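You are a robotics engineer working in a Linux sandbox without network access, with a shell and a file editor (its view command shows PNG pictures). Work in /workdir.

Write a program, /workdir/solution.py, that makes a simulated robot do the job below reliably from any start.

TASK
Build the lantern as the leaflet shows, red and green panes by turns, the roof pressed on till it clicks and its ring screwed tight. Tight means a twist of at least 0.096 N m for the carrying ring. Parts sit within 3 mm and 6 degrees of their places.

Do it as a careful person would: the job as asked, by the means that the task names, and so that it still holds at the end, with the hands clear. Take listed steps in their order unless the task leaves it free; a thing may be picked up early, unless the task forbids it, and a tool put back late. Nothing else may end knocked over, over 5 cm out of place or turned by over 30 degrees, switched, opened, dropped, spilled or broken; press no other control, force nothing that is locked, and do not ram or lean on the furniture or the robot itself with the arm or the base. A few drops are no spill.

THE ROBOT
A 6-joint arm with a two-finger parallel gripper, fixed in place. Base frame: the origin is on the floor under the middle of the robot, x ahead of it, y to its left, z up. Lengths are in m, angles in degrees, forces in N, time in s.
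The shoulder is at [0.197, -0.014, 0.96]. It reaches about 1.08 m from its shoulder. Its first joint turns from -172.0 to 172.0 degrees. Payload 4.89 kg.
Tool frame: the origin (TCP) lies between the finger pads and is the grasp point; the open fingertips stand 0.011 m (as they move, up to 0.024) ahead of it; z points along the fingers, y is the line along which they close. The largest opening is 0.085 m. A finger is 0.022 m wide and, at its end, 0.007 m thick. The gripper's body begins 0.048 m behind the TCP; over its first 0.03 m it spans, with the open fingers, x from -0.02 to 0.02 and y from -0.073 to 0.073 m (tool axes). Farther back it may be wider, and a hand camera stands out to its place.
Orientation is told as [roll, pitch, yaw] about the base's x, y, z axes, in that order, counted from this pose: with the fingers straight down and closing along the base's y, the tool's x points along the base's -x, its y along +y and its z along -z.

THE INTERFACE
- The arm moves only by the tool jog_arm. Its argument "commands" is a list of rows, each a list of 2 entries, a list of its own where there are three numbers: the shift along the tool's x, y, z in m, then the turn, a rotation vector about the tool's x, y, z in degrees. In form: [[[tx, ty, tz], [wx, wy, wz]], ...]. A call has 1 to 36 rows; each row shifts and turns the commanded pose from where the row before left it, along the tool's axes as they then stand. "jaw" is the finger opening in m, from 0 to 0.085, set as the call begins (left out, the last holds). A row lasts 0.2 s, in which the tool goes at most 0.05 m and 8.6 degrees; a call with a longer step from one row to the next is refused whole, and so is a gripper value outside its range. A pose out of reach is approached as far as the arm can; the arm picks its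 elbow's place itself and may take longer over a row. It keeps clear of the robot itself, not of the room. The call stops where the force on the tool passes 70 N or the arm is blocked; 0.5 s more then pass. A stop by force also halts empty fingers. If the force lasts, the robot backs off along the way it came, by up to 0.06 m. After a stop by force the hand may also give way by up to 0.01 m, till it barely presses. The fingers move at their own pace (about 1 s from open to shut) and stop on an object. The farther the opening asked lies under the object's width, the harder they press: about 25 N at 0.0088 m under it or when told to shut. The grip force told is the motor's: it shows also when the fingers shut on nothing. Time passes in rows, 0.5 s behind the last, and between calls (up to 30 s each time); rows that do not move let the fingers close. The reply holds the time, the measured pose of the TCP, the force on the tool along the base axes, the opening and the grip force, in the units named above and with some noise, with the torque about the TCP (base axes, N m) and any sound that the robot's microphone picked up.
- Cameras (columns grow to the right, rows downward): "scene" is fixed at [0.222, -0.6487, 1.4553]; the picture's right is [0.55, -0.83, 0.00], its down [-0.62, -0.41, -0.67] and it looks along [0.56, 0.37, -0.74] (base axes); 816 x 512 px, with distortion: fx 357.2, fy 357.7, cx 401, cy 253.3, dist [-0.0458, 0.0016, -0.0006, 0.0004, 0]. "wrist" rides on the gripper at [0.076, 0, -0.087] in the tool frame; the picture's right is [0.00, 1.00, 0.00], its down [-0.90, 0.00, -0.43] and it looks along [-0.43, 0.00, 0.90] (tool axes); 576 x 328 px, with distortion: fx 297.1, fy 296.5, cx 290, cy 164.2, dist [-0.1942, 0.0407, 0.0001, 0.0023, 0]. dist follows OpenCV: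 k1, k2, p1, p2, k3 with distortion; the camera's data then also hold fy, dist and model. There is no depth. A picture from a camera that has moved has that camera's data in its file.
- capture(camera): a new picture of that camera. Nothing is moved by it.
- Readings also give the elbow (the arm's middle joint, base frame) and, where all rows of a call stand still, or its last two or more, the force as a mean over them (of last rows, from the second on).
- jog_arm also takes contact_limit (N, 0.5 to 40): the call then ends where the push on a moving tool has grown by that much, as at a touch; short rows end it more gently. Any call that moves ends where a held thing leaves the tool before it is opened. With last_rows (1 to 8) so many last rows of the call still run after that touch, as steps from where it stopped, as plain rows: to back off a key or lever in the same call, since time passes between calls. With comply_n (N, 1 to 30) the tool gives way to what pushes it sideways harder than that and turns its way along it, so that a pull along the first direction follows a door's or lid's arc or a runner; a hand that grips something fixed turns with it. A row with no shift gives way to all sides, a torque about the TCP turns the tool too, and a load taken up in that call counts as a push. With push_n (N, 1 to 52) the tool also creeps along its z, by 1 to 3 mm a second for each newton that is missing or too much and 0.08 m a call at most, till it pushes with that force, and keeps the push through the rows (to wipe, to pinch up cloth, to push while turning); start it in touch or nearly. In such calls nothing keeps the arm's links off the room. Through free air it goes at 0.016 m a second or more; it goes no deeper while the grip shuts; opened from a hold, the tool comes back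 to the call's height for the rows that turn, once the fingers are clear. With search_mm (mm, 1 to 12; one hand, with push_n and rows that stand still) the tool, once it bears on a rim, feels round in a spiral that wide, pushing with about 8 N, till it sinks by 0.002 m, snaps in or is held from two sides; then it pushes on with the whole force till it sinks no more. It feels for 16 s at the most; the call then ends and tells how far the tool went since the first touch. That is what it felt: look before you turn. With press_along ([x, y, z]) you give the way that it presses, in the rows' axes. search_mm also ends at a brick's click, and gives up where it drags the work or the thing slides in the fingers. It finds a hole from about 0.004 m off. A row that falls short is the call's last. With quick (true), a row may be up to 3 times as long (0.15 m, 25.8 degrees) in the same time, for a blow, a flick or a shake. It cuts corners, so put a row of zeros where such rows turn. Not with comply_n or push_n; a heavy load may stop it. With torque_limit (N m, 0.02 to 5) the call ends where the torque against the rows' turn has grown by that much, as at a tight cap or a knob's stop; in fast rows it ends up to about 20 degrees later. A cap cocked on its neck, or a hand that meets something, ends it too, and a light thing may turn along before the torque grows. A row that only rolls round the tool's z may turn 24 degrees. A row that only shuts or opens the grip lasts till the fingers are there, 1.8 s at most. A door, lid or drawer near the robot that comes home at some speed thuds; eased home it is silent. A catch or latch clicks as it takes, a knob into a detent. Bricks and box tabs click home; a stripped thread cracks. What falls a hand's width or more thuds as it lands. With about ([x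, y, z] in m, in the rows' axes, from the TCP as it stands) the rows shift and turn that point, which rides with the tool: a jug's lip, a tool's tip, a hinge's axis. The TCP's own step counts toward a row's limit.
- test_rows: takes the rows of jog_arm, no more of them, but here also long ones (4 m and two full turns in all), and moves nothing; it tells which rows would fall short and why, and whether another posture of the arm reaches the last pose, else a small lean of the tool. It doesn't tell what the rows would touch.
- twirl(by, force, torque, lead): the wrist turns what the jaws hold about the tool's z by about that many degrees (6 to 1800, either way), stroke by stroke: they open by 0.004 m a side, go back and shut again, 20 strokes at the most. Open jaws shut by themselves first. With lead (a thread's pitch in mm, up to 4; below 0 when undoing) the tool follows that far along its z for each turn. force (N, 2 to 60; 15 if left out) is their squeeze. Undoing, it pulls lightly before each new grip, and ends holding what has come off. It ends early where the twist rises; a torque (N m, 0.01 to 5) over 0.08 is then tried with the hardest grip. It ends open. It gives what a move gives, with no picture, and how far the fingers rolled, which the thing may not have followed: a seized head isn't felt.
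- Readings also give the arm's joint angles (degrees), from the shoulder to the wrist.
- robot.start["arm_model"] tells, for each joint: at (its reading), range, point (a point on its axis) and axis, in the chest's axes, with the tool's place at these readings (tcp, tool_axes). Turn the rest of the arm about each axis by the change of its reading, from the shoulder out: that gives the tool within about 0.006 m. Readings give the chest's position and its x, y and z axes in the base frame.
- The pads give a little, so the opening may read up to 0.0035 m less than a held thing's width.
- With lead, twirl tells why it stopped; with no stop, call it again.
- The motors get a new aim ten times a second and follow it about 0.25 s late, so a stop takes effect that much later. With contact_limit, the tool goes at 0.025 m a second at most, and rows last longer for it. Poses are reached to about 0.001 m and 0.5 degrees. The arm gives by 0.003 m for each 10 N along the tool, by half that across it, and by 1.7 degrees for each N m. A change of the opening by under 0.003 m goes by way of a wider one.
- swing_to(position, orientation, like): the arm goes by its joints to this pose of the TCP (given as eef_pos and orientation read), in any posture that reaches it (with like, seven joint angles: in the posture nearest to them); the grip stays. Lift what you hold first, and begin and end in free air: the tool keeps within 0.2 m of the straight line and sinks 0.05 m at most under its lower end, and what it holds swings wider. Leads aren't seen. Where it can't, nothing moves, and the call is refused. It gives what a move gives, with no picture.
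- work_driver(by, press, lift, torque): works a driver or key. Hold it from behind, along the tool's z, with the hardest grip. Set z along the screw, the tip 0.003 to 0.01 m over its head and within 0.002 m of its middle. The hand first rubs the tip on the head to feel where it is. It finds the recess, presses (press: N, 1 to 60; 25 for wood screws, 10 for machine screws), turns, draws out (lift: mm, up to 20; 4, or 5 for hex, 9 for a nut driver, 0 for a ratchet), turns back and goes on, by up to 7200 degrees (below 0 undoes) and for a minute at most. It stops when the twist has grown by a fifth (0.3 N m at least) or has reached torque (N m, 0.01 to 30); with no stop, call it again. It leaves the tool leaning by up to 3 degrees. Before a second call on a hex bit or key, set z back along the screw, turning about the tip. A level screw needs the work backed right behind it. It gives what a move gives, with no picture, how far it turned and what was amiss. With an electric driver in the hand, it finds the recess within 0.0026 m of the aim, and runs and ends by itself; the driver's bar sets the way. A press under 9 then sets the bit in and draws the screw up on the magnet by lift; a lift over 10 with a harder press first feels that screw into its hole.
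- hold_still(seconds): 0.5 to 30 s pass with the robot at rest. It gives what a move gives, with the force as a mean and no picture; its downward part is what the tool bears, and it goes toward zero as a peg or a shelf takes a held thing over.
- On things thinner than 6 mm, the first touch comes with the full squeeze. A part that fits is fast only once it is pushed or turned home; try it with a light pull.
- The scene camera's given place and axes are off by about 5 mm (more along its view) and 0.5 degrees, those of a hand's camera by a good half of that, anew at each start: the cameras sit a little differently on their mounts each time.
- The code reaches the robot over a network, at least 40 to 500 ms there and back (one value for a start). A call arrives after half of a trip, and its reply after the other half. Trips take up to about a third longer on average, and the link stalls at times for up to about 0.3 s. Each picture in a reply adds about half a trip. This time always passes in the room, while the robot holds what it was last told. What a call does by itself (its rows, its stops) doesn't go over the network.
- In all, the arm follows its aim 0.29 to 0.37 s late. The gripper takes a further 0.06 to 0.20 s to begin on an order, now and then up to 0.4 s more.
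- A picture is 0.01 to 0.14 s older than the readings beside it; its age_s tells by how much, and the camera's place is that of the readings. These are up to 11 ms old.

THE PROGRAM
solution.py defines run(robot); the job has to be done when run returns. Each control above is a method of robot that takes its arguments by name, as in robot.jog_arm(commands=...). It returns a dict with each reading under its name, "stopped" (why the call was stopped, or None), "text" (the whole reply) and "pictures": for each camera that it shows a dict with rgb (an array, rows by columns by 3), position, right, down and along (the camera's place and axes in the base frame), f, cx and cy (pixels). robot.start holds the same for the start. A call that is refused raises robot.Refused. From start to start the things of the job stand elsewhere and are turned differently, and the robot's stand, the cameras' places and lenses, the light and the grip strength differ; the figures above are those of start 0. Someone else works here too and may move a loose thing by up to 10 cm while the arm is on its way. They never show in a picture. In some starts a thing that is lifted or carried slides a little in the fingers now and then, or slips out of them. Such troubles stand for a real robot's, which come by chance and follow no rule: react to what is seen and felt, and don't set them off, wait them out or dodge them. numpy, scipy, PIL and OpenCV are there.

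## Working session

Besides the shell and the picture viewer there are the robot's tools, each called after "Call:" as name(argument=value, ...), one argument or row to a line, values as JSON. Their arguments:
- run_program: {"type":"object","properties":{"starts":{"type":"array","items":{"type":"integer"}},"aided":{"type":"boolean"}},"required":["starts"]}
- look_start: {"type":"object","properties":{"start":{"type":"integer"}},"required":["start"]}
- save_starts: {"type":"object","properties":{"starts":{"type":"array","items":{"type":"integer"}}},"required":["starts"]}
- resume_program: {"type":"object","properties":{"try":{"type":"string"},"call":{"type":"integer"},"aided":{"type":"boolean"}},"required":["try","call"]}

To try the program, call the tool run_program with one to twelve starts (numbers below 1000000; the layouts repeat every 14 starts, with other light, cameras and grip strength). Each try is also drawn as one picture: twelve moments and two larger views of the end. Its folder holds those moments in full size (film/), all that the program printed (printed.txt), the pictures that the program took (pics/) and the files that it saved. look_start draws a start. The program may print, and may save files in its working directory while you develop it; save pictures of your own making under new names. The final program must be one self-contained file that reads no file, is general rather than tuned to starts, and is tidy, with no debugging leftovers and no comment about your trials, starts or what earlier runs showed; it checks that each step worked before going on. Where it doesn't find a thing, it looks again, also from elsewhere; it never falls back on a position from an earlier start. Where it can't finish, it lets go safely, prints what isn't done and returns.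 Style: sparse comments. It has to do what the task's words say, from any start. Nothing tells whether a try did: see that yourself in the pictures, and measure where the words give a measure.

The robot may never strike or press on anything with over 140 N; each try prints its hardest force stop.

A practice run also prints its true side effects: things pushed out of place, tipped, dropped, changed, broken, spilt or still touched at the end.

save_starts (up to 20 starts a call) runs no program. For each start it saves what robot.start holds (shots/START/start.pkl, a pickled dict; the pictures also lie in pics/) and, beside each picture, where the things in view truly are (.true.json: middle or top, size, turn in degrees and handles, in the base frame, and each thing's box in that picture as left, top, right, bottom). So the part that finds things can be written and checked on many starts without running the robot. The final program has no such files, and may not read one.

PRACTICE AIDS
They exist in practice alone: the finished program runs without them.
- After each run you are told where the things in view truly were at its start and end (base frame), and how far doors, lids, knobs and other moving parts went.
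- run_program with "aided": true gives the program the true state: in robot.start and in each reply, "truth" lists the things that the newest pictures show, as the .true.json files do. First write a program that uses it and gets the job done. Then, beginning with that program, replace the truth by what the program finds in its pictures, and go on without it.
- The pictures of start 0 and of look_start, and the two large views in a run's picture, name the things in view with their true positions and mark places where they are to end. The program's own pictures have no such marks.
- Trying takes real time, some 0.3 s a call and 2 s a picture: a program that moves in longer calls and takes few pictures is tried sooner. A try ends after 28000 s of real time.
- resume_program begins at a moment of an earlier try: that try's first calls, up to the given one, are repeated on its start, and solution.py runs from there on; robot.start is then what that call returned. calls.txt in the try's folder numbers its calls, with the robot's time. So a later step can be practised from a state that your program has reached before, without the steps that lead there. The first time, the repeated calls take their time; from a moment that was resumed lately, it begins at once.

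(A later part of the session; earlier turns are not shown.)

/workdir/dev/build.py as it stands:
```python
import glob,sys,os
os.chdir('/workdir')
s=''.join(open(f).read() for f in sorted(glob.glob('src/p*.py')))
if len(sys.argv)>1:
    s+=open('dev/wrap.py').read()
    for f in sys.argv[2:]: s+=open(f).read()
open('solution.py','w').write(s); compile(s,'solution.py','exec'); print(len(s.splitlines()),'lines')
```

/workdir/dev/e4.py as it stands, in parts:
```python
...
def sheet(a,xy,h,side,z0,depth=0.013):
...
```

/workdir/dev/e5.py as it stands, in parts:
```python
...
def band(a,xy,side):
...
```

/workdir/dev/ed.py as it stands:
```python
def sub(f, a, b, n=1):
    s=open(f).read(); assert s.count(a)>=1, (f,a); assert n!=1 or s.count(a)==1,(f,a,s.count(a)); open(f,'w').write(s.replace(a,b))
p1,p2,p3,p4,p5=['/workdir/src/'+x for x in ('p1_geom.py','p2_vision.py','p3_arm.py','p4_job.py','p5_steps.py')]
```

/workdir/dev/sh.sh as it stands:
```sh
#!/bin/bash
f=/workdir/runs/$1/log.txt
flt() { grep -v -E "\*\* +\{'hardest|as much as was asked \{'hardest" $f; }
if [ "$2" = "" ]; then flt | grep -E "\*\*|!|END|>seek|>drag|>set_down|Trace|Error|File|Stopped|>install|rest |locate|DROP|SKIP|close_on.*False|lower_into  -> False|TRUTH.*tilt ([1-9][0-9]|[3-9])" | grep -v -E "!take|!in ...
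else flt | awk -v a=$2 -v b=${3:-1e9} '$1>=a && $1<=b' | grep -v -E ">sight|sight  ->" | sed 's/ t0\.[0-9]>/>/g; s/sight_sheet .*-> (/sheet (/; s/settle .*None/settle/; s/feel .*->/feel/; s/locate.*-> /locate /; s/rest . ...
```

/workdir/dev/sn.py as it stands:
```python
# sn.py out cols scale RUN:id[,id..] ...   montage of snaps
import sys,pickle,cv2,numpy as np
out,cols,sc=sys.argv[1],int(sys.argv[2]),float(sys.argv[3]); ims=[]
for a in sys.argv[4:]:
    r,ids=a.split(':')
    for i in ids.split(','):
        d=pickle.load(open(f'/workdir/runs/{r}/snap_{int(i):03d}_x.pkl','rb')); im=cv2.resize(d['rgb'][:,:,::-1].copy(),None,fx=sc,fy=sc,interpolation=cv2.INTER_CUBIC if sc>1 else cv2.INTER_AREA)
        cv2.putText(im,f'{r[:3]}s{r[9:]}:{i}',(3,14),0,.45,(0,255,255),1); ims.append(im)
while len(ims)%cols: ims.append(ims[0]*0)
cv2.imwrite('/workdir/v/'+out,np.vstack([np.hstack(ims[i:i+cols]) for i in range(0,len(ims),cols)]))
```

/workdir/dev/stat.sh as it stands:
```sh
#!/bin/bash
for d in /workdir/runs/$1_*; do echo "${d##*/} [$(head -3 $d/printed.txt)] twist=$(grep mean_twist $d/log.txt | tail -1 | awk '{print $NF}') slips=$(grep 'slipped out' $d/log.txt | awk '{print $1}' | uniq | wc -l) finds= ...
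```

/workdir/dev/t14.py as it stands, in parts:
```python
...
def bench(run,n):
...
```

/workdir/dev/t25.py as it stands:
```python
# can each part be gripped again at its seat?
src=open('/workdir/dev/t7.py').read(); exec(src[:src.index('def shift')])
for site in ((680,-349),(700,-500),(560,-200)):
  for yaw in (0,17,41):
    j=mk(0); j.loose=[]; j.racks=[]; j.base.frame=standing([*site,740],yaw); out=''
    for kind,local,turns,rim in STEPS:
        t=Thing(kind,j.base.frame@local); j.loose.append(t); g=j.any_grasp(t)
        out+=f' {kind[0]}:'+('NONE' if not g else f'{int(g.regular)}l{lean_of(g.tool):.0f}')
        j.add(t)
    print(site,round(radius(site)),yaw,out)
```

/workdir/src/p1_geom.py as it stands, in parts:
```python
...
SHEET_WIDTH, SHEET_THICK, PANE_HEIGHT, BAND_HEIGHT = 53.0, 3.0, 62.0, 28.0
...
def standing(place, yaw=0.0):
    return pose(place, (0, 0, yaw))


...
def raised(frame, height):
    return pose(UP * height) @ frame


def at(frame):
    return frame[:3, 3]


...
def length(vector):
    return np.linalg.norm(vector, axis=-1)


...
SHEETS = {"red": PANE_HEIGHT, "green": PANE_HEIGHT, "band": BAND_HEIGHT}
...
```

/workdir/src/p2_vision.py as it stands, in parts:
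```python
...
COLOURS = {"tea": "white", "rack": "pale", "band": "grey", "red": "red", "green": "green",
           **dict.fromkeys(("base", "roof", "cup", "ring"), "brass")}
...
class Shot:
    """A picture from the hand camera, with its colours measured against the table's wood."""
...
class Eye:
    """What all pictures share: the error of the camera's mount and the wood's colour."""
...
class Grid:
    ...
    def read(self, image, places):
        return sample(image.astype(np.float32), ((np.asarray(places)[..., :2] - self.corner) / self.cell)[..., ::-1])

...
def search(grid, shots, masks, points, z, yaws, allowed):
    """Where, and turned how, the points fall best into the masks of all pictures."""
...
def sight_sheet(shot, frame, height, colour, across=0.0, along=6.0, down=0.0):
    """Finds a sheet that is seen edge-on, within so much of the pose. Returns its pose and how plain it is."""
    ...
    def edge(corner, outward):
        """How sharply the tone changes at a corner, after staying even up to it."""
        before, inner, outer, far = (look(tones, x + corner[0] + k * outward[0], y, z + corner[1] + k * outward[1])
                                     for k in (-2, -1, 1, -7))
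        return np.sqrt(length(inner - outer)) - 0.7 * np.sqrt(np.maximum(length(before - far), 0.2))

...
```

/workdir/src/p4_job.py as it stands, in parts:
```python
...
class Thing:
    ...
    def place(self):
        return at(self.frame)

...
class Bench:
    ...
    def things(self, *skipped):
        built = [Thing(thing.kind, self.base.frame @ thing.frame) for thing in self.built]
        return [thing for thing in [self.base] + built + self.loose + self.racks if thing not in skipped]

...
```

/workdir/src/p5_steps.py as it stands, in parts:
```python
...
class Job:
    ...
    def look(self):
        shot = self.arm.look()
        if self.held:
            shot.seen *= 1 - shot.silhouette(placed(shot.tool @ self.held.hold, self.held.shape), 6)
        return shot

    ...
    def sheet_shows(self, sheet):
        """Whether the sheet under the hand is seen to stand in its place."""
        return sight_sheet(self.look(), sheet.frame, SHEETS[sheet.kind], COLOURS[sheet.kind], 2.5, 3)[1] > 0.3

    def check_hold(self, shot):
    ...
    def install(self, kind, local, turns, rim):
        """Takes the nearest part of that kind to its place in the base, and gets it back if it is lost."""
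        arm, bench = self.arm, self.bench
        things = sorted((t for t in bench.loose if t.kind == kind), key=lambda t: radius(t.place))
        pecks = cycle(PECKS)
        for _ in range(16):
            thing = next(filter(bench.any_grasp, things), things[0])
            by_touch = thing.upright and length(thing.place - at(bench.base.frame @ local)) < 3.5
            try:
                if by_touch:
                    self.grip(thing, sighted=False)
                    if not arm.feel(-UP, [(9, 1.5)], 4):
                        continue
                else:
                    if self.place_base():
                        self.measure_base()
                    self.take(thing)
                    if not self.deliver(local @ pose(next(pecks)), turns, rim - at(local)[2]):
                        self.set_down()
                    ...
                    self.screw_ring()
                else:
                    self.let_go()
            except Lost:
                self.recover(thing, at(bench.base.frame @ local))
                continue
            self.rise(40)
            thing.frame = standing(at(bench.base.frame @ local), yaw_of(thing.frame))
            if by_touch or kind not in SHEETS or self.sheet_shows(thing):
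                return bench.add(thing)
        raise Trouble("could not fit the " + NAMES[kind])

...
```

Call:
run_program(
  starts=[0,1,2,3,4,5,6,7],
  aided=true,
)

```text
start 0: the program ran to its end; ended at 740 s after 441 calls; force stops 0; side effects: none; picture: runs/034_start0/film.png
truly, at the start (base frame, m): lantern base middle [0.681, -0.349, 0.795], turned -113.0 degrees; red glass pane middle [0.841, -0.035, 0.779], turned -45.0 degrees; red glass pane middle [0.813, -0.064, 0.779], turned -45.0 degrees; green glass pane middle [0.785, -0.092, 0.779], turned -45.0 degrees; red glass pane middle [0.757, -0.12, 0.779], turned -45.0 degrees; green glass pane middle [0.728, -0.148, 0.779], turned -45.0 degrees; green glass pane middle [0.7, -0.177, 0.779], turned -45.0 degrees; pierced band middle [0.46, -0.417, 0.762], turned -45.0 degrees; pierced band middle [0.431, -0.445, 0.762], turned -45.0 degrees; pierced band middle [0.403, -0.474, 0.762], turned -45.0 degrees; pierced band middle [0.375, -0.502, 0.762], turned -45.0 degrees; pierced band middle [0.346, -0.53, 0.762], turned -45.0 degrees; pierced band middle [0.318, -0.559, 0.762], turned -45.0 degrees; candle cup middle [0.898, -0.125, 0.765], turned -2.0 degrees; tea light middle [0.859, -0.205, 0.748], turned -41.0 degrees; lantern roof middle [0.6, -0.54, 0.777], turned 127.0 degrees
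truly, at the end (base frame, m): lantern base middle [0.681, -0.349, 0.795], turned -113.0 degrees; red glass pane middle [0.66, -0.398, 0.789], turned -23.0 degrees; green glass pane middle [0.627, -0.355, 0.789], turned -83.0 degrees; pierced band middle [0.731, -0.255, 0.741], turned -20.0 degrees; pierced band middle [0.627, -0.355, 0.834], turned -83.0 degrees; pierced band middle [0.66, -0.398, 0.834], turned -23.0 degrees; lantern roof middle [0.681, -0.349, 0.879], turned 127.0 degrees; carrying ring middle [0.681, -0.349, 0.933], turned 141.0 degrees; leaflet middle [0.867, -0.701, 0.873], turned -139.0 degrees

start 1: the program ran to its end; ended at 1093 s after 585 calls; force stops 0; side effects: none; picture: runs/034_start1/film.png
truly, at the start (base frame, m): lantern base middle [0.838, -0.272, 0.795], turned -133.0 degrees; red glass pane middle [0.983, 0.035, 0.779], turned -45.0 degrees; red glass pane middle [0.955, 0.007, 0.779], turned -45.0 degrees; green glass pane middle [0.926, -0.021, 0.779], turned -45.0 degrees; red glass pane middle [0.898, -0.05, 0.779], turned -45.0 degrees; green glass pane middle [0.87, -0.078, 0.779], turned -45.0 degrees; green glass pane middle [0.841, -0.106, 0.779], turned -45.0 degrees; pierced band middle [0.601, -0.346, 0.762], turned -45.0 degrees; pierced band middle [0.573, -0.375, 0.762], turned -45.0 degrees; pierced band middle [0.544, -0.403, 0.762], turned -45.0 degrees; pierced band middle [0.516, -0.431, 0.762], turned -45.0 degrees; pierced band middle [0.488, -0.46, 0.762], turned -45.0 degrees; pierced band middle [0.46, -0.488, 0.762], turned -45.0 degrees; candle cup middle [1.008, -0.034, 0.765], turned 44.0 degrees; tea light middle [1.064, -0.084, 0.748], turned -134.0 degrees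; lantern roof middle [0.722, -0.455, 0.777], turned 28.0 degrees
truly, at the end (base frame, m): lantern base middle [0.838, -0.272, 0.795], turned -133.0 degrees; red glass pane middle [0.785, -0.261, 0.789], turned -103.0 degrees; green glass pane middle [0.89, -0.285, 0.789], turned -103.0 degrees; green glass pane middle [0.822, -0.222, 0.789], turned 18.0 degrees; pierced band middle [0.786, -0.261, 0.834], turned -102.0 degrees; pierced band middle [0.813, -0.193, 0.741], turned 24.0 degrees; lantern roof middle [0.838, -0.272, 0.879], turned 48.0 degrees; carrying ring middle [0.839, -0.272, 0.933], turned -31.0 degrees

start 2: the program ran to its end; ended at 2236 s after 954 calls; force stops 0; side effects: none; picture: runs/034_start2/film.png
truly, at the start (base frame, m): lantern base middle [0.99, -0.31, 0.795], turned 56.0 degrees; red glass pane middle [0.983, -0.035, 0.779], turned -45.0 degrees; red glass pane middle [0.955, -0.064, 0.779], turned -45.0 degrees; green glass pane middle [0.926, -0.092, 0.779], turned -45.0 degrees; red glass pane middle [0.898, -0.12, 0.779], turned -45.0 degrees; green glass pane middle [0.87, -0.149, 0.779], turned -45.0 degrees; green glass pane middle [0.841, -0.177, 0.779], turned -45.0 degrees; pierced band middle [0.601, -0.417, 0.762], turned -45.0 degrees; pierced band middle [0.573, -0.445, 0.762], turned -45.0 degrees; pierced band middle [0.544, -0.474, 0.762], turned -45.0 degrees; pierced band middle [0.516, -0.502, 0.762], turned -45.0 degrees; pierced band middle [0.488, -0.53, 0.762], turned -45.0 degrees; pierced band middle [0.46, -0.559, 0.762], turned -45.0 degrees; candle cup middle [0.83, -0.519, 0.765], turned 117.0 degrees; tea light middle [0.833, -0.386, 0.748], turned -167.0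 degrees; lantern roof middle [0.66, -0.639, 0.777], turned 98.0 degrees
truly, at the end (base frame, m): lantern base middle [0.752, -0.314, 0.795], turned 0.0 degrees; red glass pane middle [0.725, -0.361, 0.789], turned -30.0 degrees; red glass pane middle [0.725, -0.267, 0.789], turned -150.0 degrees; green glass pane middle [0.779, -0.361, 0.789], turned -150.0 degrees; red glass pane middle [0.884, -0.286, 0.741], turned -111.0 degrees; green glass pane middle [0.699, -0.314, 0.789], turned -90.0 degrees; green glass pane middle [0.78, -0.268, 0.789], turned -30.0 degrees; pierced band middle [0.601, -0.417, 0.762], turned -45.0 degrees; pierced band middle [0.705, -0.483, 0.754], turned -37.0 degrees; pierced band middle [0.806, -0.314, 0.772], turned -90.0 degrees; pierced band middle [0.806, -0.314, 0.8], turned -90.0 degrees; pierced band middle [0.488, -0.53, 0.762], turned -45.0 degrees; pierced band middle [0.46, -0.559, 0.762], turned -45.0 degrees; candle cup middle [0.752, -0.314, 0.783], turned 121.0 degrees; tea light middle [0.752, -0.314, 0.809], turned -170.0 degrees; lantern roof middle [0.66, -0.639, 0.777], turned 98.0 degrees
Stopped: could not fit the pierced band. Not fitted: pierced band, pierced band, pierced band, pierced band, pierced band, pierced band, roof, carrying ring.

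start 3: the program ran to its end; ended at 1741 s after 883 calls; force stops 0; side effects: none; picture: runs/034_start3/film.png
truly, at the start (base frame, m): lantern base middle [0.867, -0.318, 0.795], turned 122.0 degrees; red glass pane middle [1.018, 0.0, 0.779], turned -45.0 degrees; red glass pane middle [0.99, -0.028, 0.779], turned -45.0 degrees; green glass pane middle [0.962, -0.057, 0.779], turned -45.0 degrees; red glass pane middle [0.933, -0.085, 0.779], turned -45.0 degrees; green glass pane middle [0.905, -0.113, 0.779], turned -45.0 degrees; green glass pane middle [0.877, -0.141, 0.779], turned -45.0 degrees; pierced band middle [0.636, -0.382, 0.762], turned -45.0 degrees; pierced band middle [0.608, -0.41, 0.762], turned -45.0 degrees; pierced band middle [0.58, -0.438, 0.762], turned -45.0 degrees; pierced band middle [0.552, -0.467, 0.762], turned -45.0 degrees; pierced band middle [0.523, -0.495, 0.762], turned -45.0 degrees; pierced band middle [0.495, -0.523, 0.762], turned -45.0 degrees; candle cup middle [1.119, -0.122, 0.765], turned 23.0 degrees; tea light middle [0.976, -0.178, 0.748], turned 123.0 degrees; lantern roof middle [0.729, -0.568, 0.777], turned -129.0 degrees
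truly, at the end (base frame, m): lantern base middle [0.779, -0.274, 0.795], turned 79.0 degrees; red glass pane middle [0.77, -0.327, 0.789], turned -11.0 degrees; green glass pane middle [0.728, -0.292, 0.789], turned 109.0 degrees; pierced band middle [0.769, -0.327, 0.834], turned -11.0 degrees; pierced band middle [0.729, -0.291, 0.834], turned -71.0 degrees; lantern roof middle [0.779, -0.274, 0.879], turned -101.0 degrees; carrying ring middle [0.78, -0.274, 0.933], turned -25.0 degrees

start 4: the program ran to its end; ended at 1266 s after 588 calls; force stops 0; side effects: none; picture: runs/034_start4/film.png
truly, at the start (base frame, m): lantern base middle [0.834, -0.338, 0.795], turned 50.0 degrees; red glass pane middle [0.877, 0.0, 0.779], turned -45.0 degrees; red glass pane middle [0.849, -0.028, 0.779], turned -45.0 degrees; green glass pane middle [0.82, -0.057, 0.779], turned -45.0 degrees; red glass pane middle [0.792, -0.085, 0.779], turned -45.0 degrees; green glass pane middle [0.764, -0.113, 0.779], turned -45.0 degrees; green glass pane middle [0.735, -0.141, 0.779], turned -45.0 degrees; pierced band middle [0.495, -0.382, 0.762], turned -45.0 degrees; pierced band middle [0.467, -0.41, 0.762], turned -45.0 degrees; pierced band middle [0.438, -0.438, 0.762], turned -45.0 degrees; pierced band middle [0.41, -0.467, 0.762], turned -45.0 degrees; pierced band middle [0.382, -0.495, 0.762], turned -45.0 degrees; pierced band middle [0.354, -0.523, 0.762], turned -45.0 degrees; candle cup middle [0.909, -0.077, 0.765], turned 53.0 degrees; tea light middle [0.508, -0.242, 0.748], turned -136.0 degrees; lantern roof middle [0.582, -0.639, 0.777], turned -68.0 degrees
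truly, at the end (base frame, m): lantern base middle [0.768, -0.357, 0.795], turned 56.0 degrees; red glass pane middle [0.877, 0.0, 0.779], turned -45.0 degrees; red glass pane middle [0.797, -0.312, 0.789], turned -34.0 degrees; green glass pane middle [0.82, -0.057, 0.779], turned -45.0 degrees; red glass pane middle [0.79, -0.083, 0.779], turned 135.0 degrees; green glass pane middle [0.764, -0.113, 0.779], turned -45.0 degrees; green glass pane middle [0.735, -0.141, 0.779], turned -45.0 degrees; pierced band middle [0.495, -0.382, 0.762], turned -45.0 degrees; pierced band middle [0.467, -0.41, 0.762], turned -45.0 degrees; pierced band middle [0.438, -0.438, 0.762], turned -45.0 degrees; pierced band middle [0.41, -0.467, 0.762], turned -45.0 degrees; pierced band middle [0.382, -0.495, 0.762], turned -45.0 degrees; pierced band middle [0.354, -0.523, 0.762], turned -45.0 degrees; candle cup middle [0.768, -0.357, 0.783], turned 38.0 degrees; tea light middle [0.768, -0.356, 0.809], turned -142.0 degrees; lantern roof middle [0.582, -0.639, 0.777], turned -68.0 degrees
Stopped: could not fit the red pane. Not fitted: red pane, red pane, red pane, green pane, green pane, green pane, pierced band, pierced band, pierced band, pierced band, pierced band, pierced band, roof, carrying ring.

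start 5: the program ran to its end; ended at 1035 s after 560 calls; force stops 0; side effects: none; picture: runs/034_start5/film.png
truly, at the start (base frame, m): lantern base middle [0.874, -0.329, 0.795], turned 91.0 degrees; red glass pane middle [1.018, 0.071, 0.779], turned -45.0 degrees; red glass pane middle [0.99, 0.042, 0.779], turned -45.0 degrees; green glass pane middle [0.962, 0.014, 0.779], turned -45.0 degrees; red glass pane middle [0.933, -0.014, 0.779], turned -45.0 degrees; green glass pane middle [0.905, -0.042, 0.779], turned -45.0 degrees; green glass pane middle [0.877, -0.071, 0.779], turned -45.0 degrees; pierced band middle [0.636, -0.311, 0.762], turned -45.0 degrees; pierced band middle [0.608, -0.339, 0.762], turned -45.0 degrees; pierced band middle [0.58, -0.368, 0.762], turned -45.0 degrees; pierced band middle [0.552, -0.396, 0.762], turned -45.0 degrees; pierced band middle [0.523, -0.424, 0.762], turned -45.0 degrees; pierced band middle [0.495, -0.453, 0.762], turned -45.0 degrees; candle cup middle [0.796, -0.196, 0.765], turned -33.0 degrees; tea light middle [0.972, -0.116, 0.748], turned -51.0 degrees; lantern roof middle [0.735, -0.478, 0.777], turned 23.0 degrees
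truly, at the end (base frame, m): lantern base middle [0.813, -0.322, 0.795], turned 69.0 degrees; red glass pane middle [0.779, -0.281, 0.789], turned 40.0 degrees; green glass pane middle [0.76, -0.33, 0.789], turned -81.0 degrees; green glass pane middle [0.831, -0.271, 0.789], turned -21.0 degrees; pierced band middle [0.723, -0.335, 0.741], turned -80.0 degrees; pierced band middle [0.779, -0.281, 0.834], turned 39.0 degrees; pierced band middle [0.832, -0.272, 0.834], turned -20.0 degrees; lantern roof middle [0.813, -0.322, 0.879], turned 9.0 degrees; carrying ring middle [0.813, -0.322, 0.933], turned -29.0 degrees; leaflet middle [1.105, -0.521, 0.873], turned -133.0 degrees

start 6: the program ran to its end; ended at 809 s after 498 calls; force stops 0; side effects: none; picture: runs/034_start6/film.png
truly, at the start (base frame, m): lantern base middle [0.763, -0.296, 0.795], turned -38.0 degrees; red glass pane middle [0.948, 0.0, 0.779], turned -45.0 degrees; red glass pane middle [0.919, -0.028, 0.779], turned -45.0 degrees; green glass pane middle [0.891, -0.057, 0.779], turned -45.0 degrees; red glass pane middle [0.863, -0.085, 0.779], turned -45.0 degrees; green glass pane middle [0.834, -0.113, 0.779], turned -45.0 degrees; green glass pane middle [0.806, -0.141, 0.779], turned -45.0 degrees; pierced band middle [0.566, -0.382, 0.762], turned -45.0 degrees; pierced band middle [0.537, -0.41, 0.762], turned -45.0 degrees; pierced band middle [0.509, -0.438, 0.762], turned -45.0 degrees; pierced band middle [0.481, -0.467, 0.762], turned -45.0 degrees; pierced band middle [0.453, -0.495, 0.762], turned -45.0 degrees; pierced band middle [0.424, -0.523, 0.762], turned -45.0 degrees; candle cup middle [0.981, -0.288, 0.765], turned -101.0 degrees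; tea light middle [0.967, -0.182, 0.748], turned 154.0 degrees; lantern roof middle [0.618, -0.559, 0.777], turned 113.0 degrees
truly, at the end (base frame, m): lantern base middle [0.763, -0.296, 0.795], turned -38.0 degrees; red glass pane middle [0.72, -0.263, 0.789], turned 52.0 degrees; green glass pane middle [0.713, -0.316, 0.789], turned -68.0 degrees; green glass pane middle [0.771, -0.243, 0.789], turned -8.0 degrees; pierced band middle [0.721, -0.263, 0.834], turned 52.0 degrees; pierced band middle [0.77, -0.243, 0.834], turned -8.0 degrees; lantern roof middle [0.763, -0.296, 0.879], turned 144.0 degrees; carrying ring middle [0.763, -0.296, 0.933], turned -21.0 degrees; leaflet middle [0.968, -0.578, 0.873], turned -130.0 degrees

start 7: the program ran to its end; ended at 831 s after 481 calls; force stops 0; side effects: none; picture: runs/034_start7/film.png
truly, at the start (base frame, m): lantern base middle [0.764, -0.259, 0.795], turned -139.0 degrees; red glass pane middle [0.983, 0.035, 0.779], turned -45.0 degrees; red glass pane middle [0.955, 0.007, 0.779], turned -45.0 degrees; green glass pane middle [0.926, -0.021, 0.779], turned -45.0 degrees; red glass pane middle [0.898, -0.05, 0.779], turned -45.0 degrees; green glass pane middle [0.87, -0.078, 0.779], turned -45.0 degrees; green glass pane middle [0.841, -0.106, 0.779], turned -45.0 degrees; pierced band middle [0.601, -0.346, 0.762], turned -45.0 degrees; pierced band middle [0.573, -0.375, 0.762], turned -45.0 degrees; pierced band middle [0.544, -0.403, 0.762], turned -45.0 degrees; pierced band middle [0.516, -0.431, 0.762], turned -45.0 degrees; pierced band middle [0.488, -0.46, 0.762], turned -45.0 degrees; pierced band middle [0.46, -0.488, 0.762], turned -45.0 degrees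; candle cup middle [0.92, -0.24, 0.765], turned -16.0 degrees; tea light middle [1.018, -0.277, 0.748], turned -19.0 degrees; lantern roof middle [0.726, -0.53, 0.777], turned 107.0 degrees
truly, at the end (base frame, m): lantern base middle [0.764, -0.259, 0.795], turned -139.0 degrees; red glass pane middle [0.713, -0.242, 0.789], turned -109.0 degrees; green glass pane middle [0.814, -0.277, 0.789], turned -109.0 degrees; green glass pane middle [0.753, -0.206, 0.789], turned 11.0 degrees; pierced band middle [0.713, -0.242, 0.834], turned -109.0 degrees; pierced band middle [0.747, -0.18, 0.741], turned 13.0 degrees; lantern roof middle [0.764, -0.259, 0.879], turned 101.0 degrees; carrying ring middle [0.763, -0.259, 0.933], turned 157.0 degrees
```

```bash
cd /workdir; for s in 0 1 2 3 4 5 6 7; do echo "== $s"; grep -E "DROP|SKIP|sheet_shows|>find|>install|close_on.*False|\!" runs/034_start$s/log.txt | grep -v "!grip\|!take" | sed -E 's/ +/ /g; s/>install ([a-z]*).*/>\1/; s/sheet_shows .*->/shows/; s/close_on.*->/close_on/; s/^ ?([0-9]+)\.[0-9] #[0-9]+/\1/; s/<.*//; s/@.*//' | tr '\n' ';' | cut -c1-1500; echo; done
```

```text
== 0
43 >cup;69 DROP cup over seat ;70 !deliver Lost test drop;87 >tea;107 DROP tea over seat ;108 !deliver Lost test drop;124 >red;159 shows True ;159 >red;190 shows True ;190 >red;224 shows True ;224 >green;253 shows True ;253 >green;283 shows True ;283 SKIP doubt green;297 >green;335 shows True ;335 >band;363 shows True ;363 >band;388 DROP band beside ;390 shows True ;390 >band;425 shows True ;425 >band;457 shows True ;457 >band;489 shows True ;489 SKIP doubt band;502 >band;530 shows True ;530 SKIP doubt band;544 >roof;572 >ring;

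== 1
46 >cup;107 DROP cup over seat ;109 !deliver Lost test drop;125 >tea;130 !sight Lost it isn't where it stood;130 >find tea;210 DROP tea over seat ;211 !deliver Lost test drop;228 >red;267 shows True ;267 >red;301 shows True ;301 >red;372 shows True ;372 SKIP doubt red;387 >green;417 shows True ;417 >green;454 shows True ;454 >green;491 shows True ;491 SKIP doubt green;507 >band;536 DROP band beside ;538 shows False ;552 close_on False ;552 >find band;596 close_on True ;614 >find band;659 close_on True ;710 shows True ;710 >band;740 DROP band beside ;743 shows True ;743 >band;774 shows True ;774 >band;804 shows True ;804 >band;841 shows True ;841 >band;864 DROP band beside ;866 shows True ;866 >roof;900 >ring;

== 2
138 >cup;190 DROP cup over seat ;192 !deliver Lost test drop;207 >tea;231 DROP tea over seat ;233 !deliver Lost test drop;248 >red;274 DROP red beside ;277 shows True ;277 >red;294 !deliver Lost it slipped out of the fingers;296 >find red;331 close_on True ;390 shows True ;390 >red;466 shows True ;466 >green;498 shows True ;498 >green;521 DROP green beside ;524 shows False ;538 close_on False ;538 >find green;583 close_on True ;642 shows True ;642 >green;671 DROP green beside ;674 shows False ;686 close_on False ;686 >find green;802 close_on True ;825 >find green;874 close_on True ;928 shows True ;928 >band;1179 >find band;1268 shows False ;1282 close_on False ;1282 >find band;1363 close_on False ;1363 >find band;1430 close_on True ;1433 >find band;1608 shows False ;1629 close_on False ;1629 >find band;1826 !set_down Lost it slipped out of the fingers;1828 >find band;1992 >find band;2187 >find band;2231 !install Trouble could not fit the pierced band;

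== 3
155 >cup;181 DROP cup over seat ;183 !deliver Lost test drop;201 >tea;250 DROP tea over seat ;252 !deliver Lost test drop;270 >red;303 shows True ;303 SKIP doubt red;318 >red;381 shows True ;381 >red;452 DROP red beside ;455 shows False ;468 close_on False ;468 >find red;512 close_on True ;565 shows True ;565 >green;598 shows True ;598 >green;627 DROP green beside ;629 shows False ;644 close_on False ;644 >find green;683 close_on True ;743 shows True ;743 >green;770 DROP green beside ;773 shows False ;788 close_on False ;788 >find green;830 close_on True ;849 >find green;894 close_on True ;948 shows True ;948 >band;977 DROP band beside ;980 shows False ;990 close_on False ;990 >find band;1047 close_on False ;1114 DROP band beside ;1117 shows False ;1131 close_on True ;1151 >find band;1196 close_on True ;1263 shows True ;1263 >band;1288 DROP band beside ;1291 shows True ;1291 >band;1329 shows True ;1329 >band;1358 shows True ;1358 >band;1392 shows True ;1392 >band;1392 >find band;1469 close_on True ;1529 shows True ;1529 >roof;1565 >ring;

== 4
69 >cup;96 DROP cup over seat ;97 !deliver Lost test drop;113 >tea;134 DROP tea over seat ;135 !deliver Lost test drop;157 >red;179 DROP red beside ;183 shows False ;198 close_on False ;198 >find red;308 shows True ;308 SKIP doubt red;326 close_on False ;326 >find red;373 close_on True ;398 !feel Lost it slipped out of the fingers;398 !set_down Lost it slipped out of the fingers;401 >find red;452 close_on True ;1262 !install Trouble could not fit the red pane;

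== 5
108 >cup;139 DROP cup over seat ;141 !deliver Lost test drop;160 >tea;211 DROP tea over seat ;213 !deliver Lost test drop;230 >red;265 shows True ;265 SKIP doubt red;283 >red;365 shows True ;365 >red;444 shows True ;444 >green;488 shows True ;488 >green;532 shows True ;532 >green;572 shows True ;572 >band;612 shows True ;612 >band;651 shows True ;651 >band;692 shows True ;692 >band;723 DROP band beside ;726 shows True ;726 >band;757 shows True ;757 >band;793 shows True ;793 SKIP doubt band;813 >roof;844 >ring;

== 6
42 >cup;97 DROP cup over seat ;99 !deliver Lost test drop;113 >tea;163 DROP tea over seat ;165 !deliver Lost test drop;181 >red;210 shows True ;210 >red;244 shows True ;244 >red;276 shows True ;276 SKIP doubt red;293 >green;328 shows True ;328 >green;357 shows True ;357 >green;389 shows True ;389 SKIP doubt green;403 >band;437 shows True ;437 >band;467 shows True ;467 >band;497 shows True ;497 SKIP doubt band;511 >band;539 shows True ;539 SKIP doubt band;552 >band;585 shows True ;585 >band;617 shows True ;617 >roof;650 >ring;

== 7
46 >cup;69 DROP cup over seat ;71 !deliver Lost test drop;86 >tea;144 >red;184 shows True ;184 >red;214 shows True ;214 >red;277 shows True ;277 >green;307 shows True ;307 SKIP doubt green;323 >green;357 shows True ;357 >green;394 shows True ;394 SKIP doubt green;406 >band;434 shows True ;434 SKIP doubt band;451 >band;482 DROP band beside ;484 shows True ;484 >band;521 shows True ;521 >band;549 shows True ;549 >band;580 shows True ;580 >band;616 shows True ;616 SKIP doubt band;632 >roof;666 >ring;
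grep: warning: stray \ before !
grep: warning: stray \ before !
grep: warning: stray \ before !
grep: warning: stray \ before !
grep: warning: stray \ before !
grep: warning: stray \ before !
grep: warning: stray \ before !
grep: warning: stray \ before !
```

```bash
cd /workdir && python3 - <<'EOF'
import re,glob
pos=[];neg=[]
for f in sorted(glob.glob('runs/034_*/log.txt')):
    L=open(f).read().split('\n'); drop=False
    for i,l in enumerate(L):
        if 'beside' in l: drop=True
        if 'sheet_shows' in l:
            m=re.search(r',([-\d.]+)\) d(\[.*\])',L[i-1]); k=re.search(r'sheet_shows (\w+)',l).group(1); sn=L[i-2].split()[-1]
            (neg if drop else pos).append((k,float(m.group(1)),f[14:15],sn,m.group(2))); drop=False
for k in('red','green','band'):
    print(k,'pos',sorted(p[1] for p in pos if p[0]==k)); print('   neg',[p[1:] for p in neg if p[0]==k])
EOF
```

```text
red pos [0.81, 0.81, 0.82, 0.83, 0.84, 0.84, 0.85, 0.85, 0.85, 0.85, 0.85, 0.85, 0.87, 0.87, 0.87, 0.87, 0.88, 0.88, 0.88, 0.88, 0.88]
   neg [(0.34, '2', '35', '[-0.4  -2.25  0.  ]'), (0.0, '3', '47', '[0. 0. 0.]'), (0.0, '4', '23', '[ 1.4 -0.   0. ]')]
green pos [0.77, 0.78, 0.79, 0.79, 0.81, 0.81, 0.81, 0.81, 0.81, 0.81, 0.81, 0.81, 0.81, 0.82, 0.82, 0.82, 0.84, 0.84, 0.85, 0.88, 0.88]
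   neg [(0.0, '2', '55', '[1.4 0.  0. ]'), (0.0, '2', '65', '[-0.  0.  0.]'), (0.0, '3', '60', '[-0.2  0.   0. ]'), (0.0, '3', '70', '[-1.2  0.   0. ]')]
band pos [0.0, 0.08, 0.43, 0.51, 0.52, 0.52, 0.53, 0.62, 0.62, 0.65, 0.68, 0.71, 0.73, 0.73, 0.79, 0.79, 0.79, 0.81, 0.81, 0.83, 0.83, 0.83, 0.84, 0.85, 0.87, 0.88, 0.89, 0.89, 0.91, 0.95, 0.99, 0.99]
   neg [(0.54, '0', '43', '[ 2.   -2.25  0.  ]'), (0.19, '1', '49', '[-3.   2.5  0. ]'), (0.6, '1', '63', '[ 2.   -1.75  0.  ]'), (0.65, '1', '75', '[ 0.2 -1.5  0. ]'), (0.0, '3', '84', '[-2.2  0.   0. ]'), (0.0, '3', '97', '[-1.4  -0.75  0.  ]'), (0.61, '3', '107', '[ 2.4 -2.5  0. ]'), (0.58, '5', '58', '[-3.   1.5  0. ]'), (0.61, '7', '45', '[-3.  -2.5  0. ]')]
```

```bash
cd /workdir && N=60 dev/sh.sh 034_start4 270 470; python3 dev/sn.py a.png 3 1.1 034_start0:43 034_start1:63,75 034_start3:107 034_start5:58 034_start7:45 034_start2:35 034_start6:45,48
```

```text
 274.3 #133 snap 32
 274.3 #133 refine <767.1 -356.7 740.1 y56.1> [0.81 0.89 0.7 ] d<-0.2 -0.0 0.0 y-0.1>
 274.3 #133 >grip red@<848.2 -28.4 748.1 y-224.9>
 280.8 #135 snap 33
 280.8 #135 sheet (<848.2 -28.4 748.1 y-224.9>,1.00) d[0. 0. 0.]
 284.3 #137 settle miss[-0.46 -0.14 0.08]
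 286.8 #138 feel False <848.9 -28.6 814.0 y-44.9> F[-0.8 -0.3 0.5]
 286.8 #138 settle miss[-0.56 0.16 -0.02]
 288.5 #139 grip -> 3.00 
 288.5 #139 close_on (<848.2 -28.4 814.0 y-44.9>,16,2.90,True) -> True 
 290.1 #140 >deliver <53.6 0.0 18.0 y90.0>,(0,180),92.00
 294.7 #141 TRUTH red glass pane [ 797. -311. 901.] yaw -34.0 tilt 0
 294.7 #142 snap 34
 294.7 #142 sheet (<797.0 -311.0 869.7 y-213.9>,1.00) d[-0. 0. -0.75]
 294.7 #142 refine <767.1 -356.5 740.1 y56.1> [0.96] d<0.2 0.1 0.0 y-0.0>
 294.7 #142 base_stayed -> True 
 294.7 #142 >lower_into <797.0 -312.1 758.1 y-213.9>,92.00
 297.7 #144 settle miss[-0.13 -0.17 -0.4 ]
 305.7 #146 feel True <797.8 -312.5 824.2 y-33.9> F[0.6 0.9 0.4]
 305.7 #146 lower_into -> True 
 305.7 #146 deliver -> True 
 307.2 #147 let_go -> None F[0.11 0.03 0.02]
 308.7 #148 TRUTH red glass pane [ 797. -312. 789.] yaw -34.0 tilt 0
 308.7 #149 snap 35
 308.7 #149 sheet (<797.0 -312.5 758.1 y-213.9>,0.87) d[-0.2 0.25 0. ]
 308.7 #149 sheet_shows red@<797.0 -312.1 758.1 y-213.9> -> True 
 308.7 #149 SKIP doubt red
 308.7 #149 >grip red@<862.1 -297.1 740.5 y-51.0 t13.2>
 316.7 #151 settle miss[-0.26 0.06 -0.35]
 319.2 #152 feel False <853.3 -304.9 801.3 y-141.1> F[-0.2 0.3 0.6]
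 320.5 #153 settle miss[-0.18 0.19 -0.45]
 323.0 #154 grip -> 0.20 
 326.9 #156 close_on (<853.0 -304.6 801.2 y-141.0>,71.00,53.00,False) -> False 
 326.9 #156 !grip Lost the fingers didn't find it
 326.9 #156 >recover red@<862.1 -297.1 740.5 y-51.0 t13.2>,[ 797. -312.13 758.13]
 326.9 #156 >find red@<862.1 -297.1 740.5 y-51.0 t13.2>
 330.0 #158 snap 36
 334.8 #160 snap 37
 340.3 #162 snap 38
 345.3 #164 snap 39
 345.3 #164 locate (0.76,<880.3 -274.3 741.6 y-37.6 t90.0>) 
 345.3 #164 rest red@<880.3 -274.3 741.6 y-37.6 t90.0> mid[ 861.35 -298.82 741.63]
 345.3 #164 >grip red@<880.3 -274.3 741.6 y-37.6 t90.0>
 368.2 #168 settle miss[0.55 0.04 0.23]
 370.7 #169 feel False <875.7 -280.2 760.1 y-127.3> F[ 0.2 -0.7 -0.1]
 372.0 #170 settle miss[ 0.85 0.14 -0.47]
 373.9 #171 grip -> 52.60 
 373.9 #171 close_on (<875.4 -280.6 760.1 y-127.6>,71.00,53.00,False) -> True 
 375.5 #172 >set_down 
 375.5 #172 resting_place red@<880.3 -274.3 741.6 y-37.6 t90.0>,[] -> <615.2 -247.2 741.6 y-262.5 t90.0> 
 395.7 #175 settle miss[ 0.11 0.27 -0.6 ]
 398.9 #176 !feel Lost it slipped out of the fingers
 398.9 #176 !set_down Lost it slipped out of the fingers
 398.9 #176 >recover red@<880.3 -274.3 741.6 y-37.6 t90.0>,[ 797. -312.13 758.13]
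 401.0 #177 let_go -> None F[0.31 0.07 0.35]
 401.0 #177 >find red@<616.4 -247.6 748.0 y-262.5 t89.6>
 408.6 #178 TRUTH red glass pane [ 647. -246. 741.] yaw 96.0 tilt 90
 408.6 #179 snap 40
 413.6 #181 snap 41
 419.0 #183 snap 42
```

View /workdir/v/a.png

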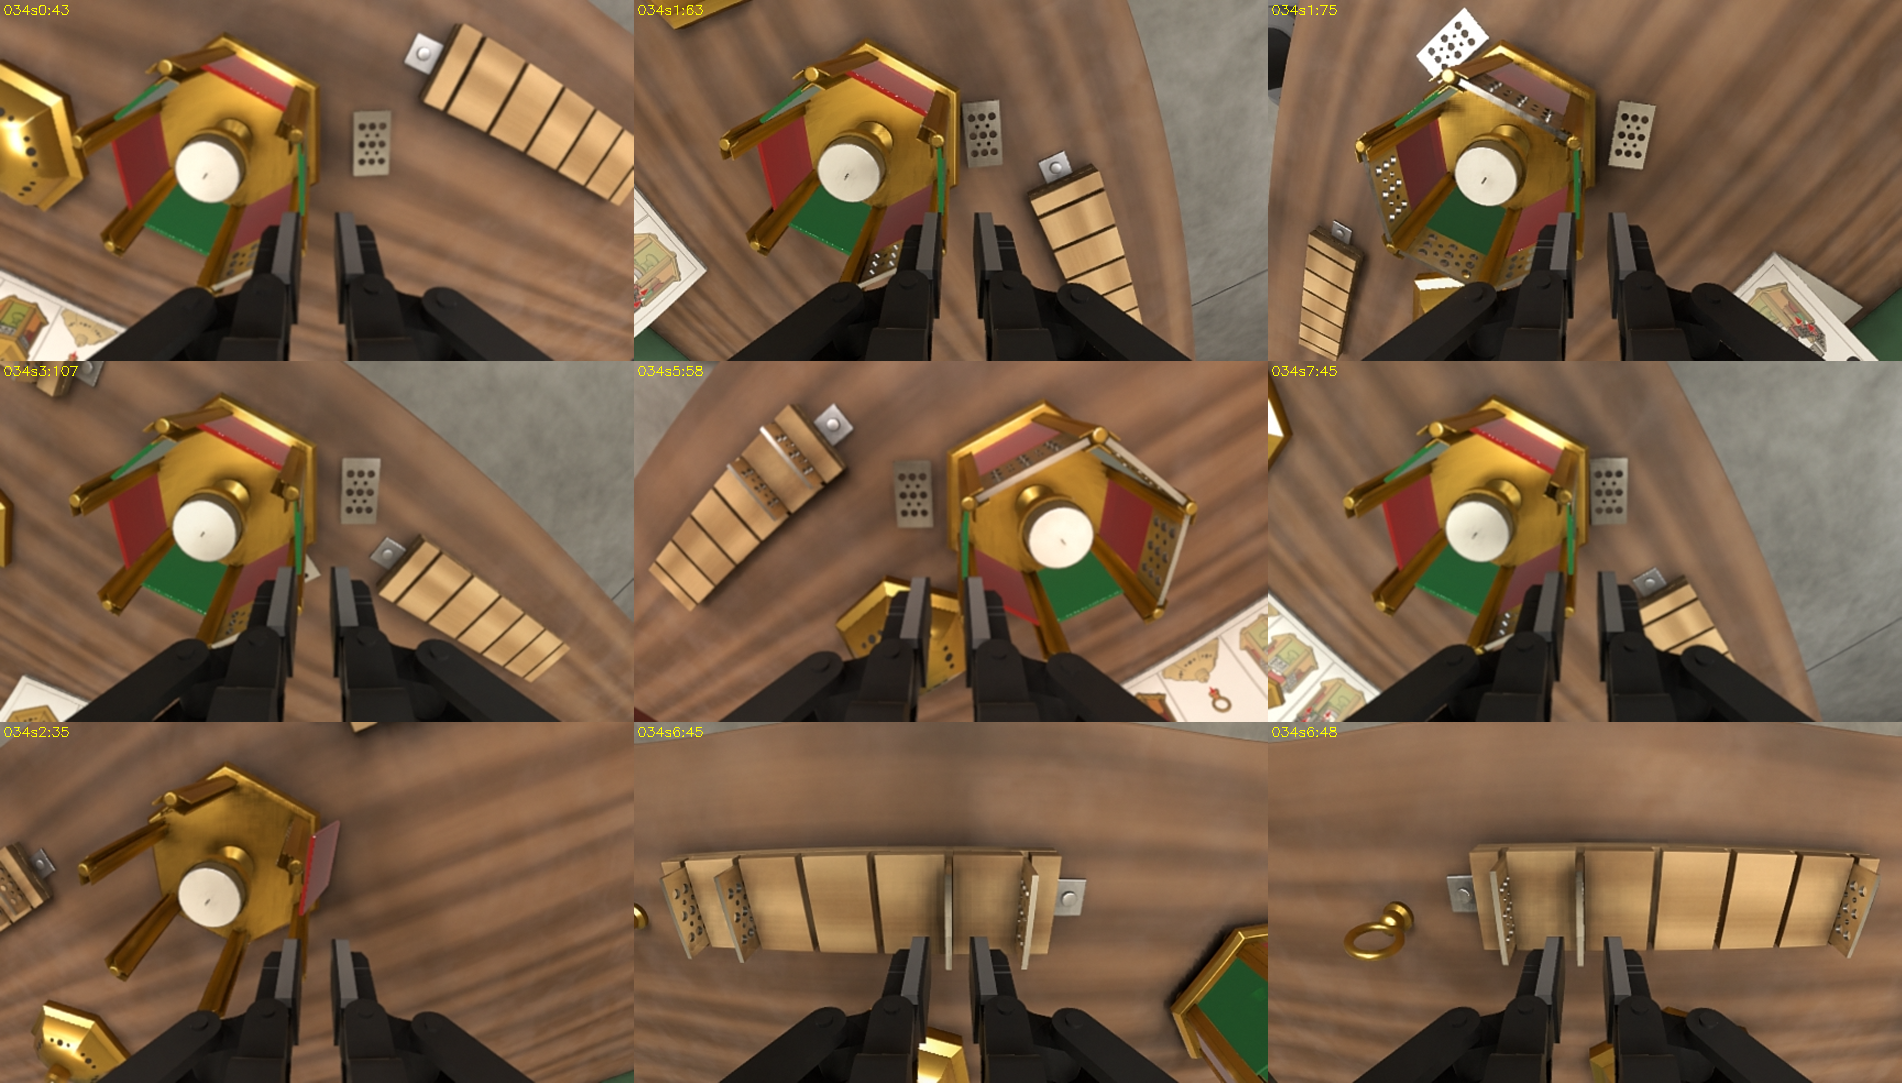

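```bash
cd /workdir && cat dev/off.py; sed -n 1,25p dev/t19.py
```

```text
import glob,pickle,os,sys,json,time
os.chdir('/workdir')
for f in sorted(glob.glob('src/p*.py')): exec(compile(open(f).read(),f,'exec'))
np.set_printoptions(precision=2,suppress=True,linewidth=200)
def loadrun(run,ids=None,eye=None,tag=None):
    fs=sorted(glob.glob(f'runs/{run}/snap_*.pkl'))
    if ids is not None: fs=[f for f in fs if int(os.path.basename(f)[5:8]) in ids]
    if tag: fs=[f for f in fs if tag in os.path.basename(f)]
    new=eye is None; eye=eye or Eye(); out=[]
    for f in fs:
        d=pickle.load(open(f,'rb')); T=np.eye(4); T[:3,:3]=d['R']; T[:3,3]=d['p']*1000
        s=Shot(d,T,d['rep']['gripper_width']*1000,eye); s.tag=os.path.basename(f)[5:-4]; s.d=d; out.append(s)
    if new: eye.wood=wood_colour(out[:8])
    return out
def truth(s):
    T=json.load(open(f'shots/{s%14}/pics/000_scene.true.json'))['things']
    return [(t['name'],np.array(t['centre'])*1000,t['yaw']) for t in T]
def tile(ims,out,cols=3):
    h=max(i.shape[0] for i in ims); w=max(i.shape[1] for i in ims)
    ims=[cv2.copyMakeBorder(i,0,h-i.shape[0],0,w-i.shape[1],0) for i in ims]
    while len(ims)%cols: ims.append(ims[0]*0)
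    cv2.imwrite(out,np.vstack([np.hstack(ims[i:i+cols]) for i in range(0,len(ims),cols)]))
def bgr(s): return s.rgb[:,:,::-1].astype(np.uint8).copy()
def masks(s):
    im=np.zeros(s.rgb.shape,np.float32)
    for k,c in dict(wood=(30,50,80),pale=(255,120,0),brass=(0,220,255),red=(0,0,255),green=(0,200,0),white=(255,255,255)).items():
        m=s[k][...,None]; im=im*(1-m)+m*np.array(c)
    im=im.astype(np.uint8)
    cs=cv2.findContours((s.seen<.5).astype(np.uint8),cv2.RETR_LIST,cv2.CHAIN_APPROX_NONE)[0]; cv2.drawContours(im,cs,-1,(255,0,255),1)
    return im
def draw(shot,frames,sc=1.5,im=None):
    im=cv2.resize(bgr(shot),None,fx=sc,fy=sc,interpolation=cv2.INTER_CUBIC) if im is None else im
    for shape,F in frames:
        if isinstance(shape,str): shape=SHAPES[shape]
        for p in (outline(shot,[apply(F,q) for q in shape],gap=2)[1]+.5)*sc-.5: cv2.circle(im,tuple(np.round(p).astype(int)),0,(255,255,0),-1)
    return im
def ps(F): return '%7.2f %7.2f %7.2f yaw %6.2f'%(*at(F),yaw_of(F))
def hs(eye): return np.r_[at(eye.mount),turn_between(np.eye(4),eye.mount)]
# t19.py RUN:id ... : strips along the held sheet, unrolled by the angle seen from the camera
import sys,pickle,numpy as np,cv2
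exec(''.join(open(f'/workdir/src/{f}').read() for f in ('p1_geom.py','p2_vision.py','p3_arm.py')))
def load(r,i):
    d=pickle.load(open(f'/workdir/runs/{r}/snap_{int(i):03d}_x.pkl','rb')); eye=Eye(); eye.mount=d['mount']; eye.wood=d['wood']
    tool=np.eye(4); tool[:3,:3]=d['R']; tool[:3,3]=d['p']*1000
    return Shot(d,tool,d['rep']['gripper_width']*1000,eye)
if __name__=='__main__':
  ims=[]
  for a in sys.argv[1:]:
    r,ids=a.split(':')
    for i in ids.split(','):
        s=load(r,i); im=cv2.resize(s.rgb[100:310,265:315,::-1].astype(np.uint8),None,fx=4,fy=4,interpolation=cv2.INTER_CUBIC)
        for p in ((26.5,0,66),(26.5,0,4),(-26.5,0,4)):
            u,v=s.pixel(apply(s.tool,p)); cv2.line(im,(0,int((v-100+.5)*4)),(40,int((v-100+.5)*4)),(0,255,255),1)
        cv2.putText(im,r[9:]+':'+i,(3,14),0,.5,(0,255,255),1); ims.append(im)
  cv2.imwrite('/workdir/v/a.png',np.hstack(ims))
```

```bash
cd /workdir && cat > dev/t26.py <<'EOF'
# replay of the after-release sighting
exec(open('/workdir/dev/off.py').read())
import re
def load(r,i):
    d=pickle.load(open(f'/workdir/runs/{r}/snap_{int(i):03d}_x.pkl','rb')); eye=Eye(); eye.mount=d['mount']; eye.wood=d['wood']
    tool=np.eye(4); tool[:3,:3]=d['R']; tool[:3,3]=d['p']*1000
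    return Shot(d,tool,d['rep']['gripper_width']*1000,eye)
out={}
for f in sorted(sum((glob.glob(f'runs/{p}*/log.txt') for p in sys.argv[1:]),[])):
    L=open(f).read().split('\n'); drop=False; r=f.split('/')[1]
    for i,l in enumerate(L):
        if 'beside' in l: drop=True
        m=re.search(r'sheet_shows band@<([-\d.]+) ([-\d.]+) ([-\d.]+) y([-\d.]+)',l)
        if m:
            v=[float(x) for x in m.groups()]; F=standing(v[:3],v[3]); sn=[x for x in L[i-4:i] if 'snap' in x][-1].split()[-1]; s=load(r,sn)
            a=sight_sheet(s,F,BAND_HEIGHT,'metal',2.5,3)[1]; b=sight_sheet(s,raised(F,-PANE_HEIGHT),PANE_HEIGHT,'glass',2.5,3)[1]
            out.setdefault(drop,[]).append((round(b,2),round(a,2),r[9:]+':'+sn))
        if 'sheet_shows' in l: drop=False
for k in out: print('absent' if k else 'present',sorted(out[k]))
EOF
python3 dev/t26.py 034
```

```text
present [(0.0, 0.0, '2:121'), (0.0, 0.07, '2:151'), (0.0, 0.35, '0:55'), (0.0, 0.43, '7:48'), (0.0, 0.52, '5:64'), (0.0, 0.53, '0:46'), (0.0, 0.53, '1:66'), (0.0, 0.62, '5:55'), (0.0, 0.62, '7:57'), (0.0, 0.64, '1:72'), (0.0, 0.68, '7:54'), (0.0, 0.71, '7:42'), (0.0, 0.72, '5:61'), (0.0, 0.73, '7:51'), (0.0, 0.79, '0:49'), (0.0, 0.79, '1:69'), (0.0, 0.79, '5:52'), (0.0, 0.81, '0:40'), (0.0, 0.81, '6:44'), (0.0, 0.83, '0:52'), (0.0, 0.83, '1:60'), (0.0, 0.85, '5:48'), (0.0, 0.85, '6:47'), (0.0, 0.87, '6:50'), (0.0, 0.88, '3:104'), (0.0, 0.89, '3:114'), (0.0, 0.89, '3:117'), (0.0, 0.91, '6:41'), (0.0, 0.95, '6:56'), (0.0, 0.99, '3:124'), (0.15, 0.83, '6:53'), (0.27, 0.99, '3:111')]
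absent [(0.78, 0.23, '3:107'), (0.81, 0.0, '7:45'), (0.83, 0.11, '0:43'), (0.87, -0.04, '5:58'), (0.87, 0.0, '3:97'), (0.88, -0.08, '1:75'), (0.88, 0.0, '3:84'), (0.88, 0.19, '1:49'), (0.88, 0.26, '1:63')]
```

```bash
cd /workdir && python3 - <<'EOF'
exec(open('dev/ed.py').read())
sub(p5,'''        """Whether the sheet under the hand is seen to stand in its place."""
        return sight_sheet(self.look(), sheet.frame, SHEETS[sheet.kind], COLOURS[sheet.kind], 2.5, 3)[1] > 0.3
''','''        """Whether the sheet under the hand is in its channel: a pane shows its top edge, a band hides that edge."""
        if sheet.kind == "band":
            return sight_sheet(self.look(), raised(sheet.frame, -PANE_HEIGHT), PANE_HEIGHT, "glass", 2.5, 3)[1] < 0.4
        return sight_sheet(self.look(), sheet.frame, PANE_HEIGHT, COLOURS[sheet.kind], 2.5, 3)[1] > 0.6
''')
sub(p5,'''            thing = next(filter(bench.any_grasp, things), things[0])
            by_touch = thing.upright and length(thing.place - at(bench.base.frame @ local)) < 3.5
            try:
                if by_touch:
''','''            # A part that ought to be in its place already is checked there by touch.
            there = [t for t in things if t.upright and length(t.place - at(bench.base.frame @ local)) < 3.5]
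            thing = there[0] if there else next(filter(bench.any_grasp, things), things[0])
            try:
                if there:
''')
sub(p5,"if by_touch or kind","if there or kind")
EOF
sed -i 's/j.loose=\[\]; j.racks=\[\];/j.loose=[]; j.racks=j.racks[:1];/' dev/t25.py; python3 dev/t25.py | cut -c1-70; sed -i 's/u < .8/u < .3/' dev/x_out.py; python3 dev/build.py dev dev/x_out.py
```

```text
(680, -349) 711 0  c:1l0 t:1l0 r:1l0 r:1l0 r:1l0 g:1l0 g:1l0 g:1l0 b:1
(680, -349) 711 17  c:1l0 t:1l0 r:1l0 r:1l0 r:1l0 g:1l0 g:1l0 g:1l0 b:
(680, -349) 711 41  c:1l0 t:1l0 r:1l0 r:1l0 r:1l0 g:1l0 g:1l0 g:1l0 b:
(700, -500) 812 0  c:1l0 t:1l0 r:1l0 r:1l0 r:1l0 g:1l0 g:1l0 g:1l0 b:1
(700, -500) 812 17  c:1l0 t:1l0 r:1l0 r:1l0 r:1l0 g:1l0 g:1l0 g:1l0 b:
(700, -500) 812 41  c:1l0 t:1l0 r:1l0 r:1l0 r:1l0 g:1l0 g:1l0 g:1l0 b:
(560, -200) 539 0  c:1l0 t:1l0 r:1l0 r:1l0 r:1l0 g:1l0 g:1l0 g:1l0 b:1
(560, -200) 539 17  c:1l0 t:1l0 r:1l0 r:1l0 r:1l0 g:1l0 g:1l0 g:1l0 b:
(560, -200) 539 41  c:1l0 t:1l0 r:1l0 r:1l0 r:1l0 g:1l0 g:1l0 g:1l0 b:
1862 lines
```

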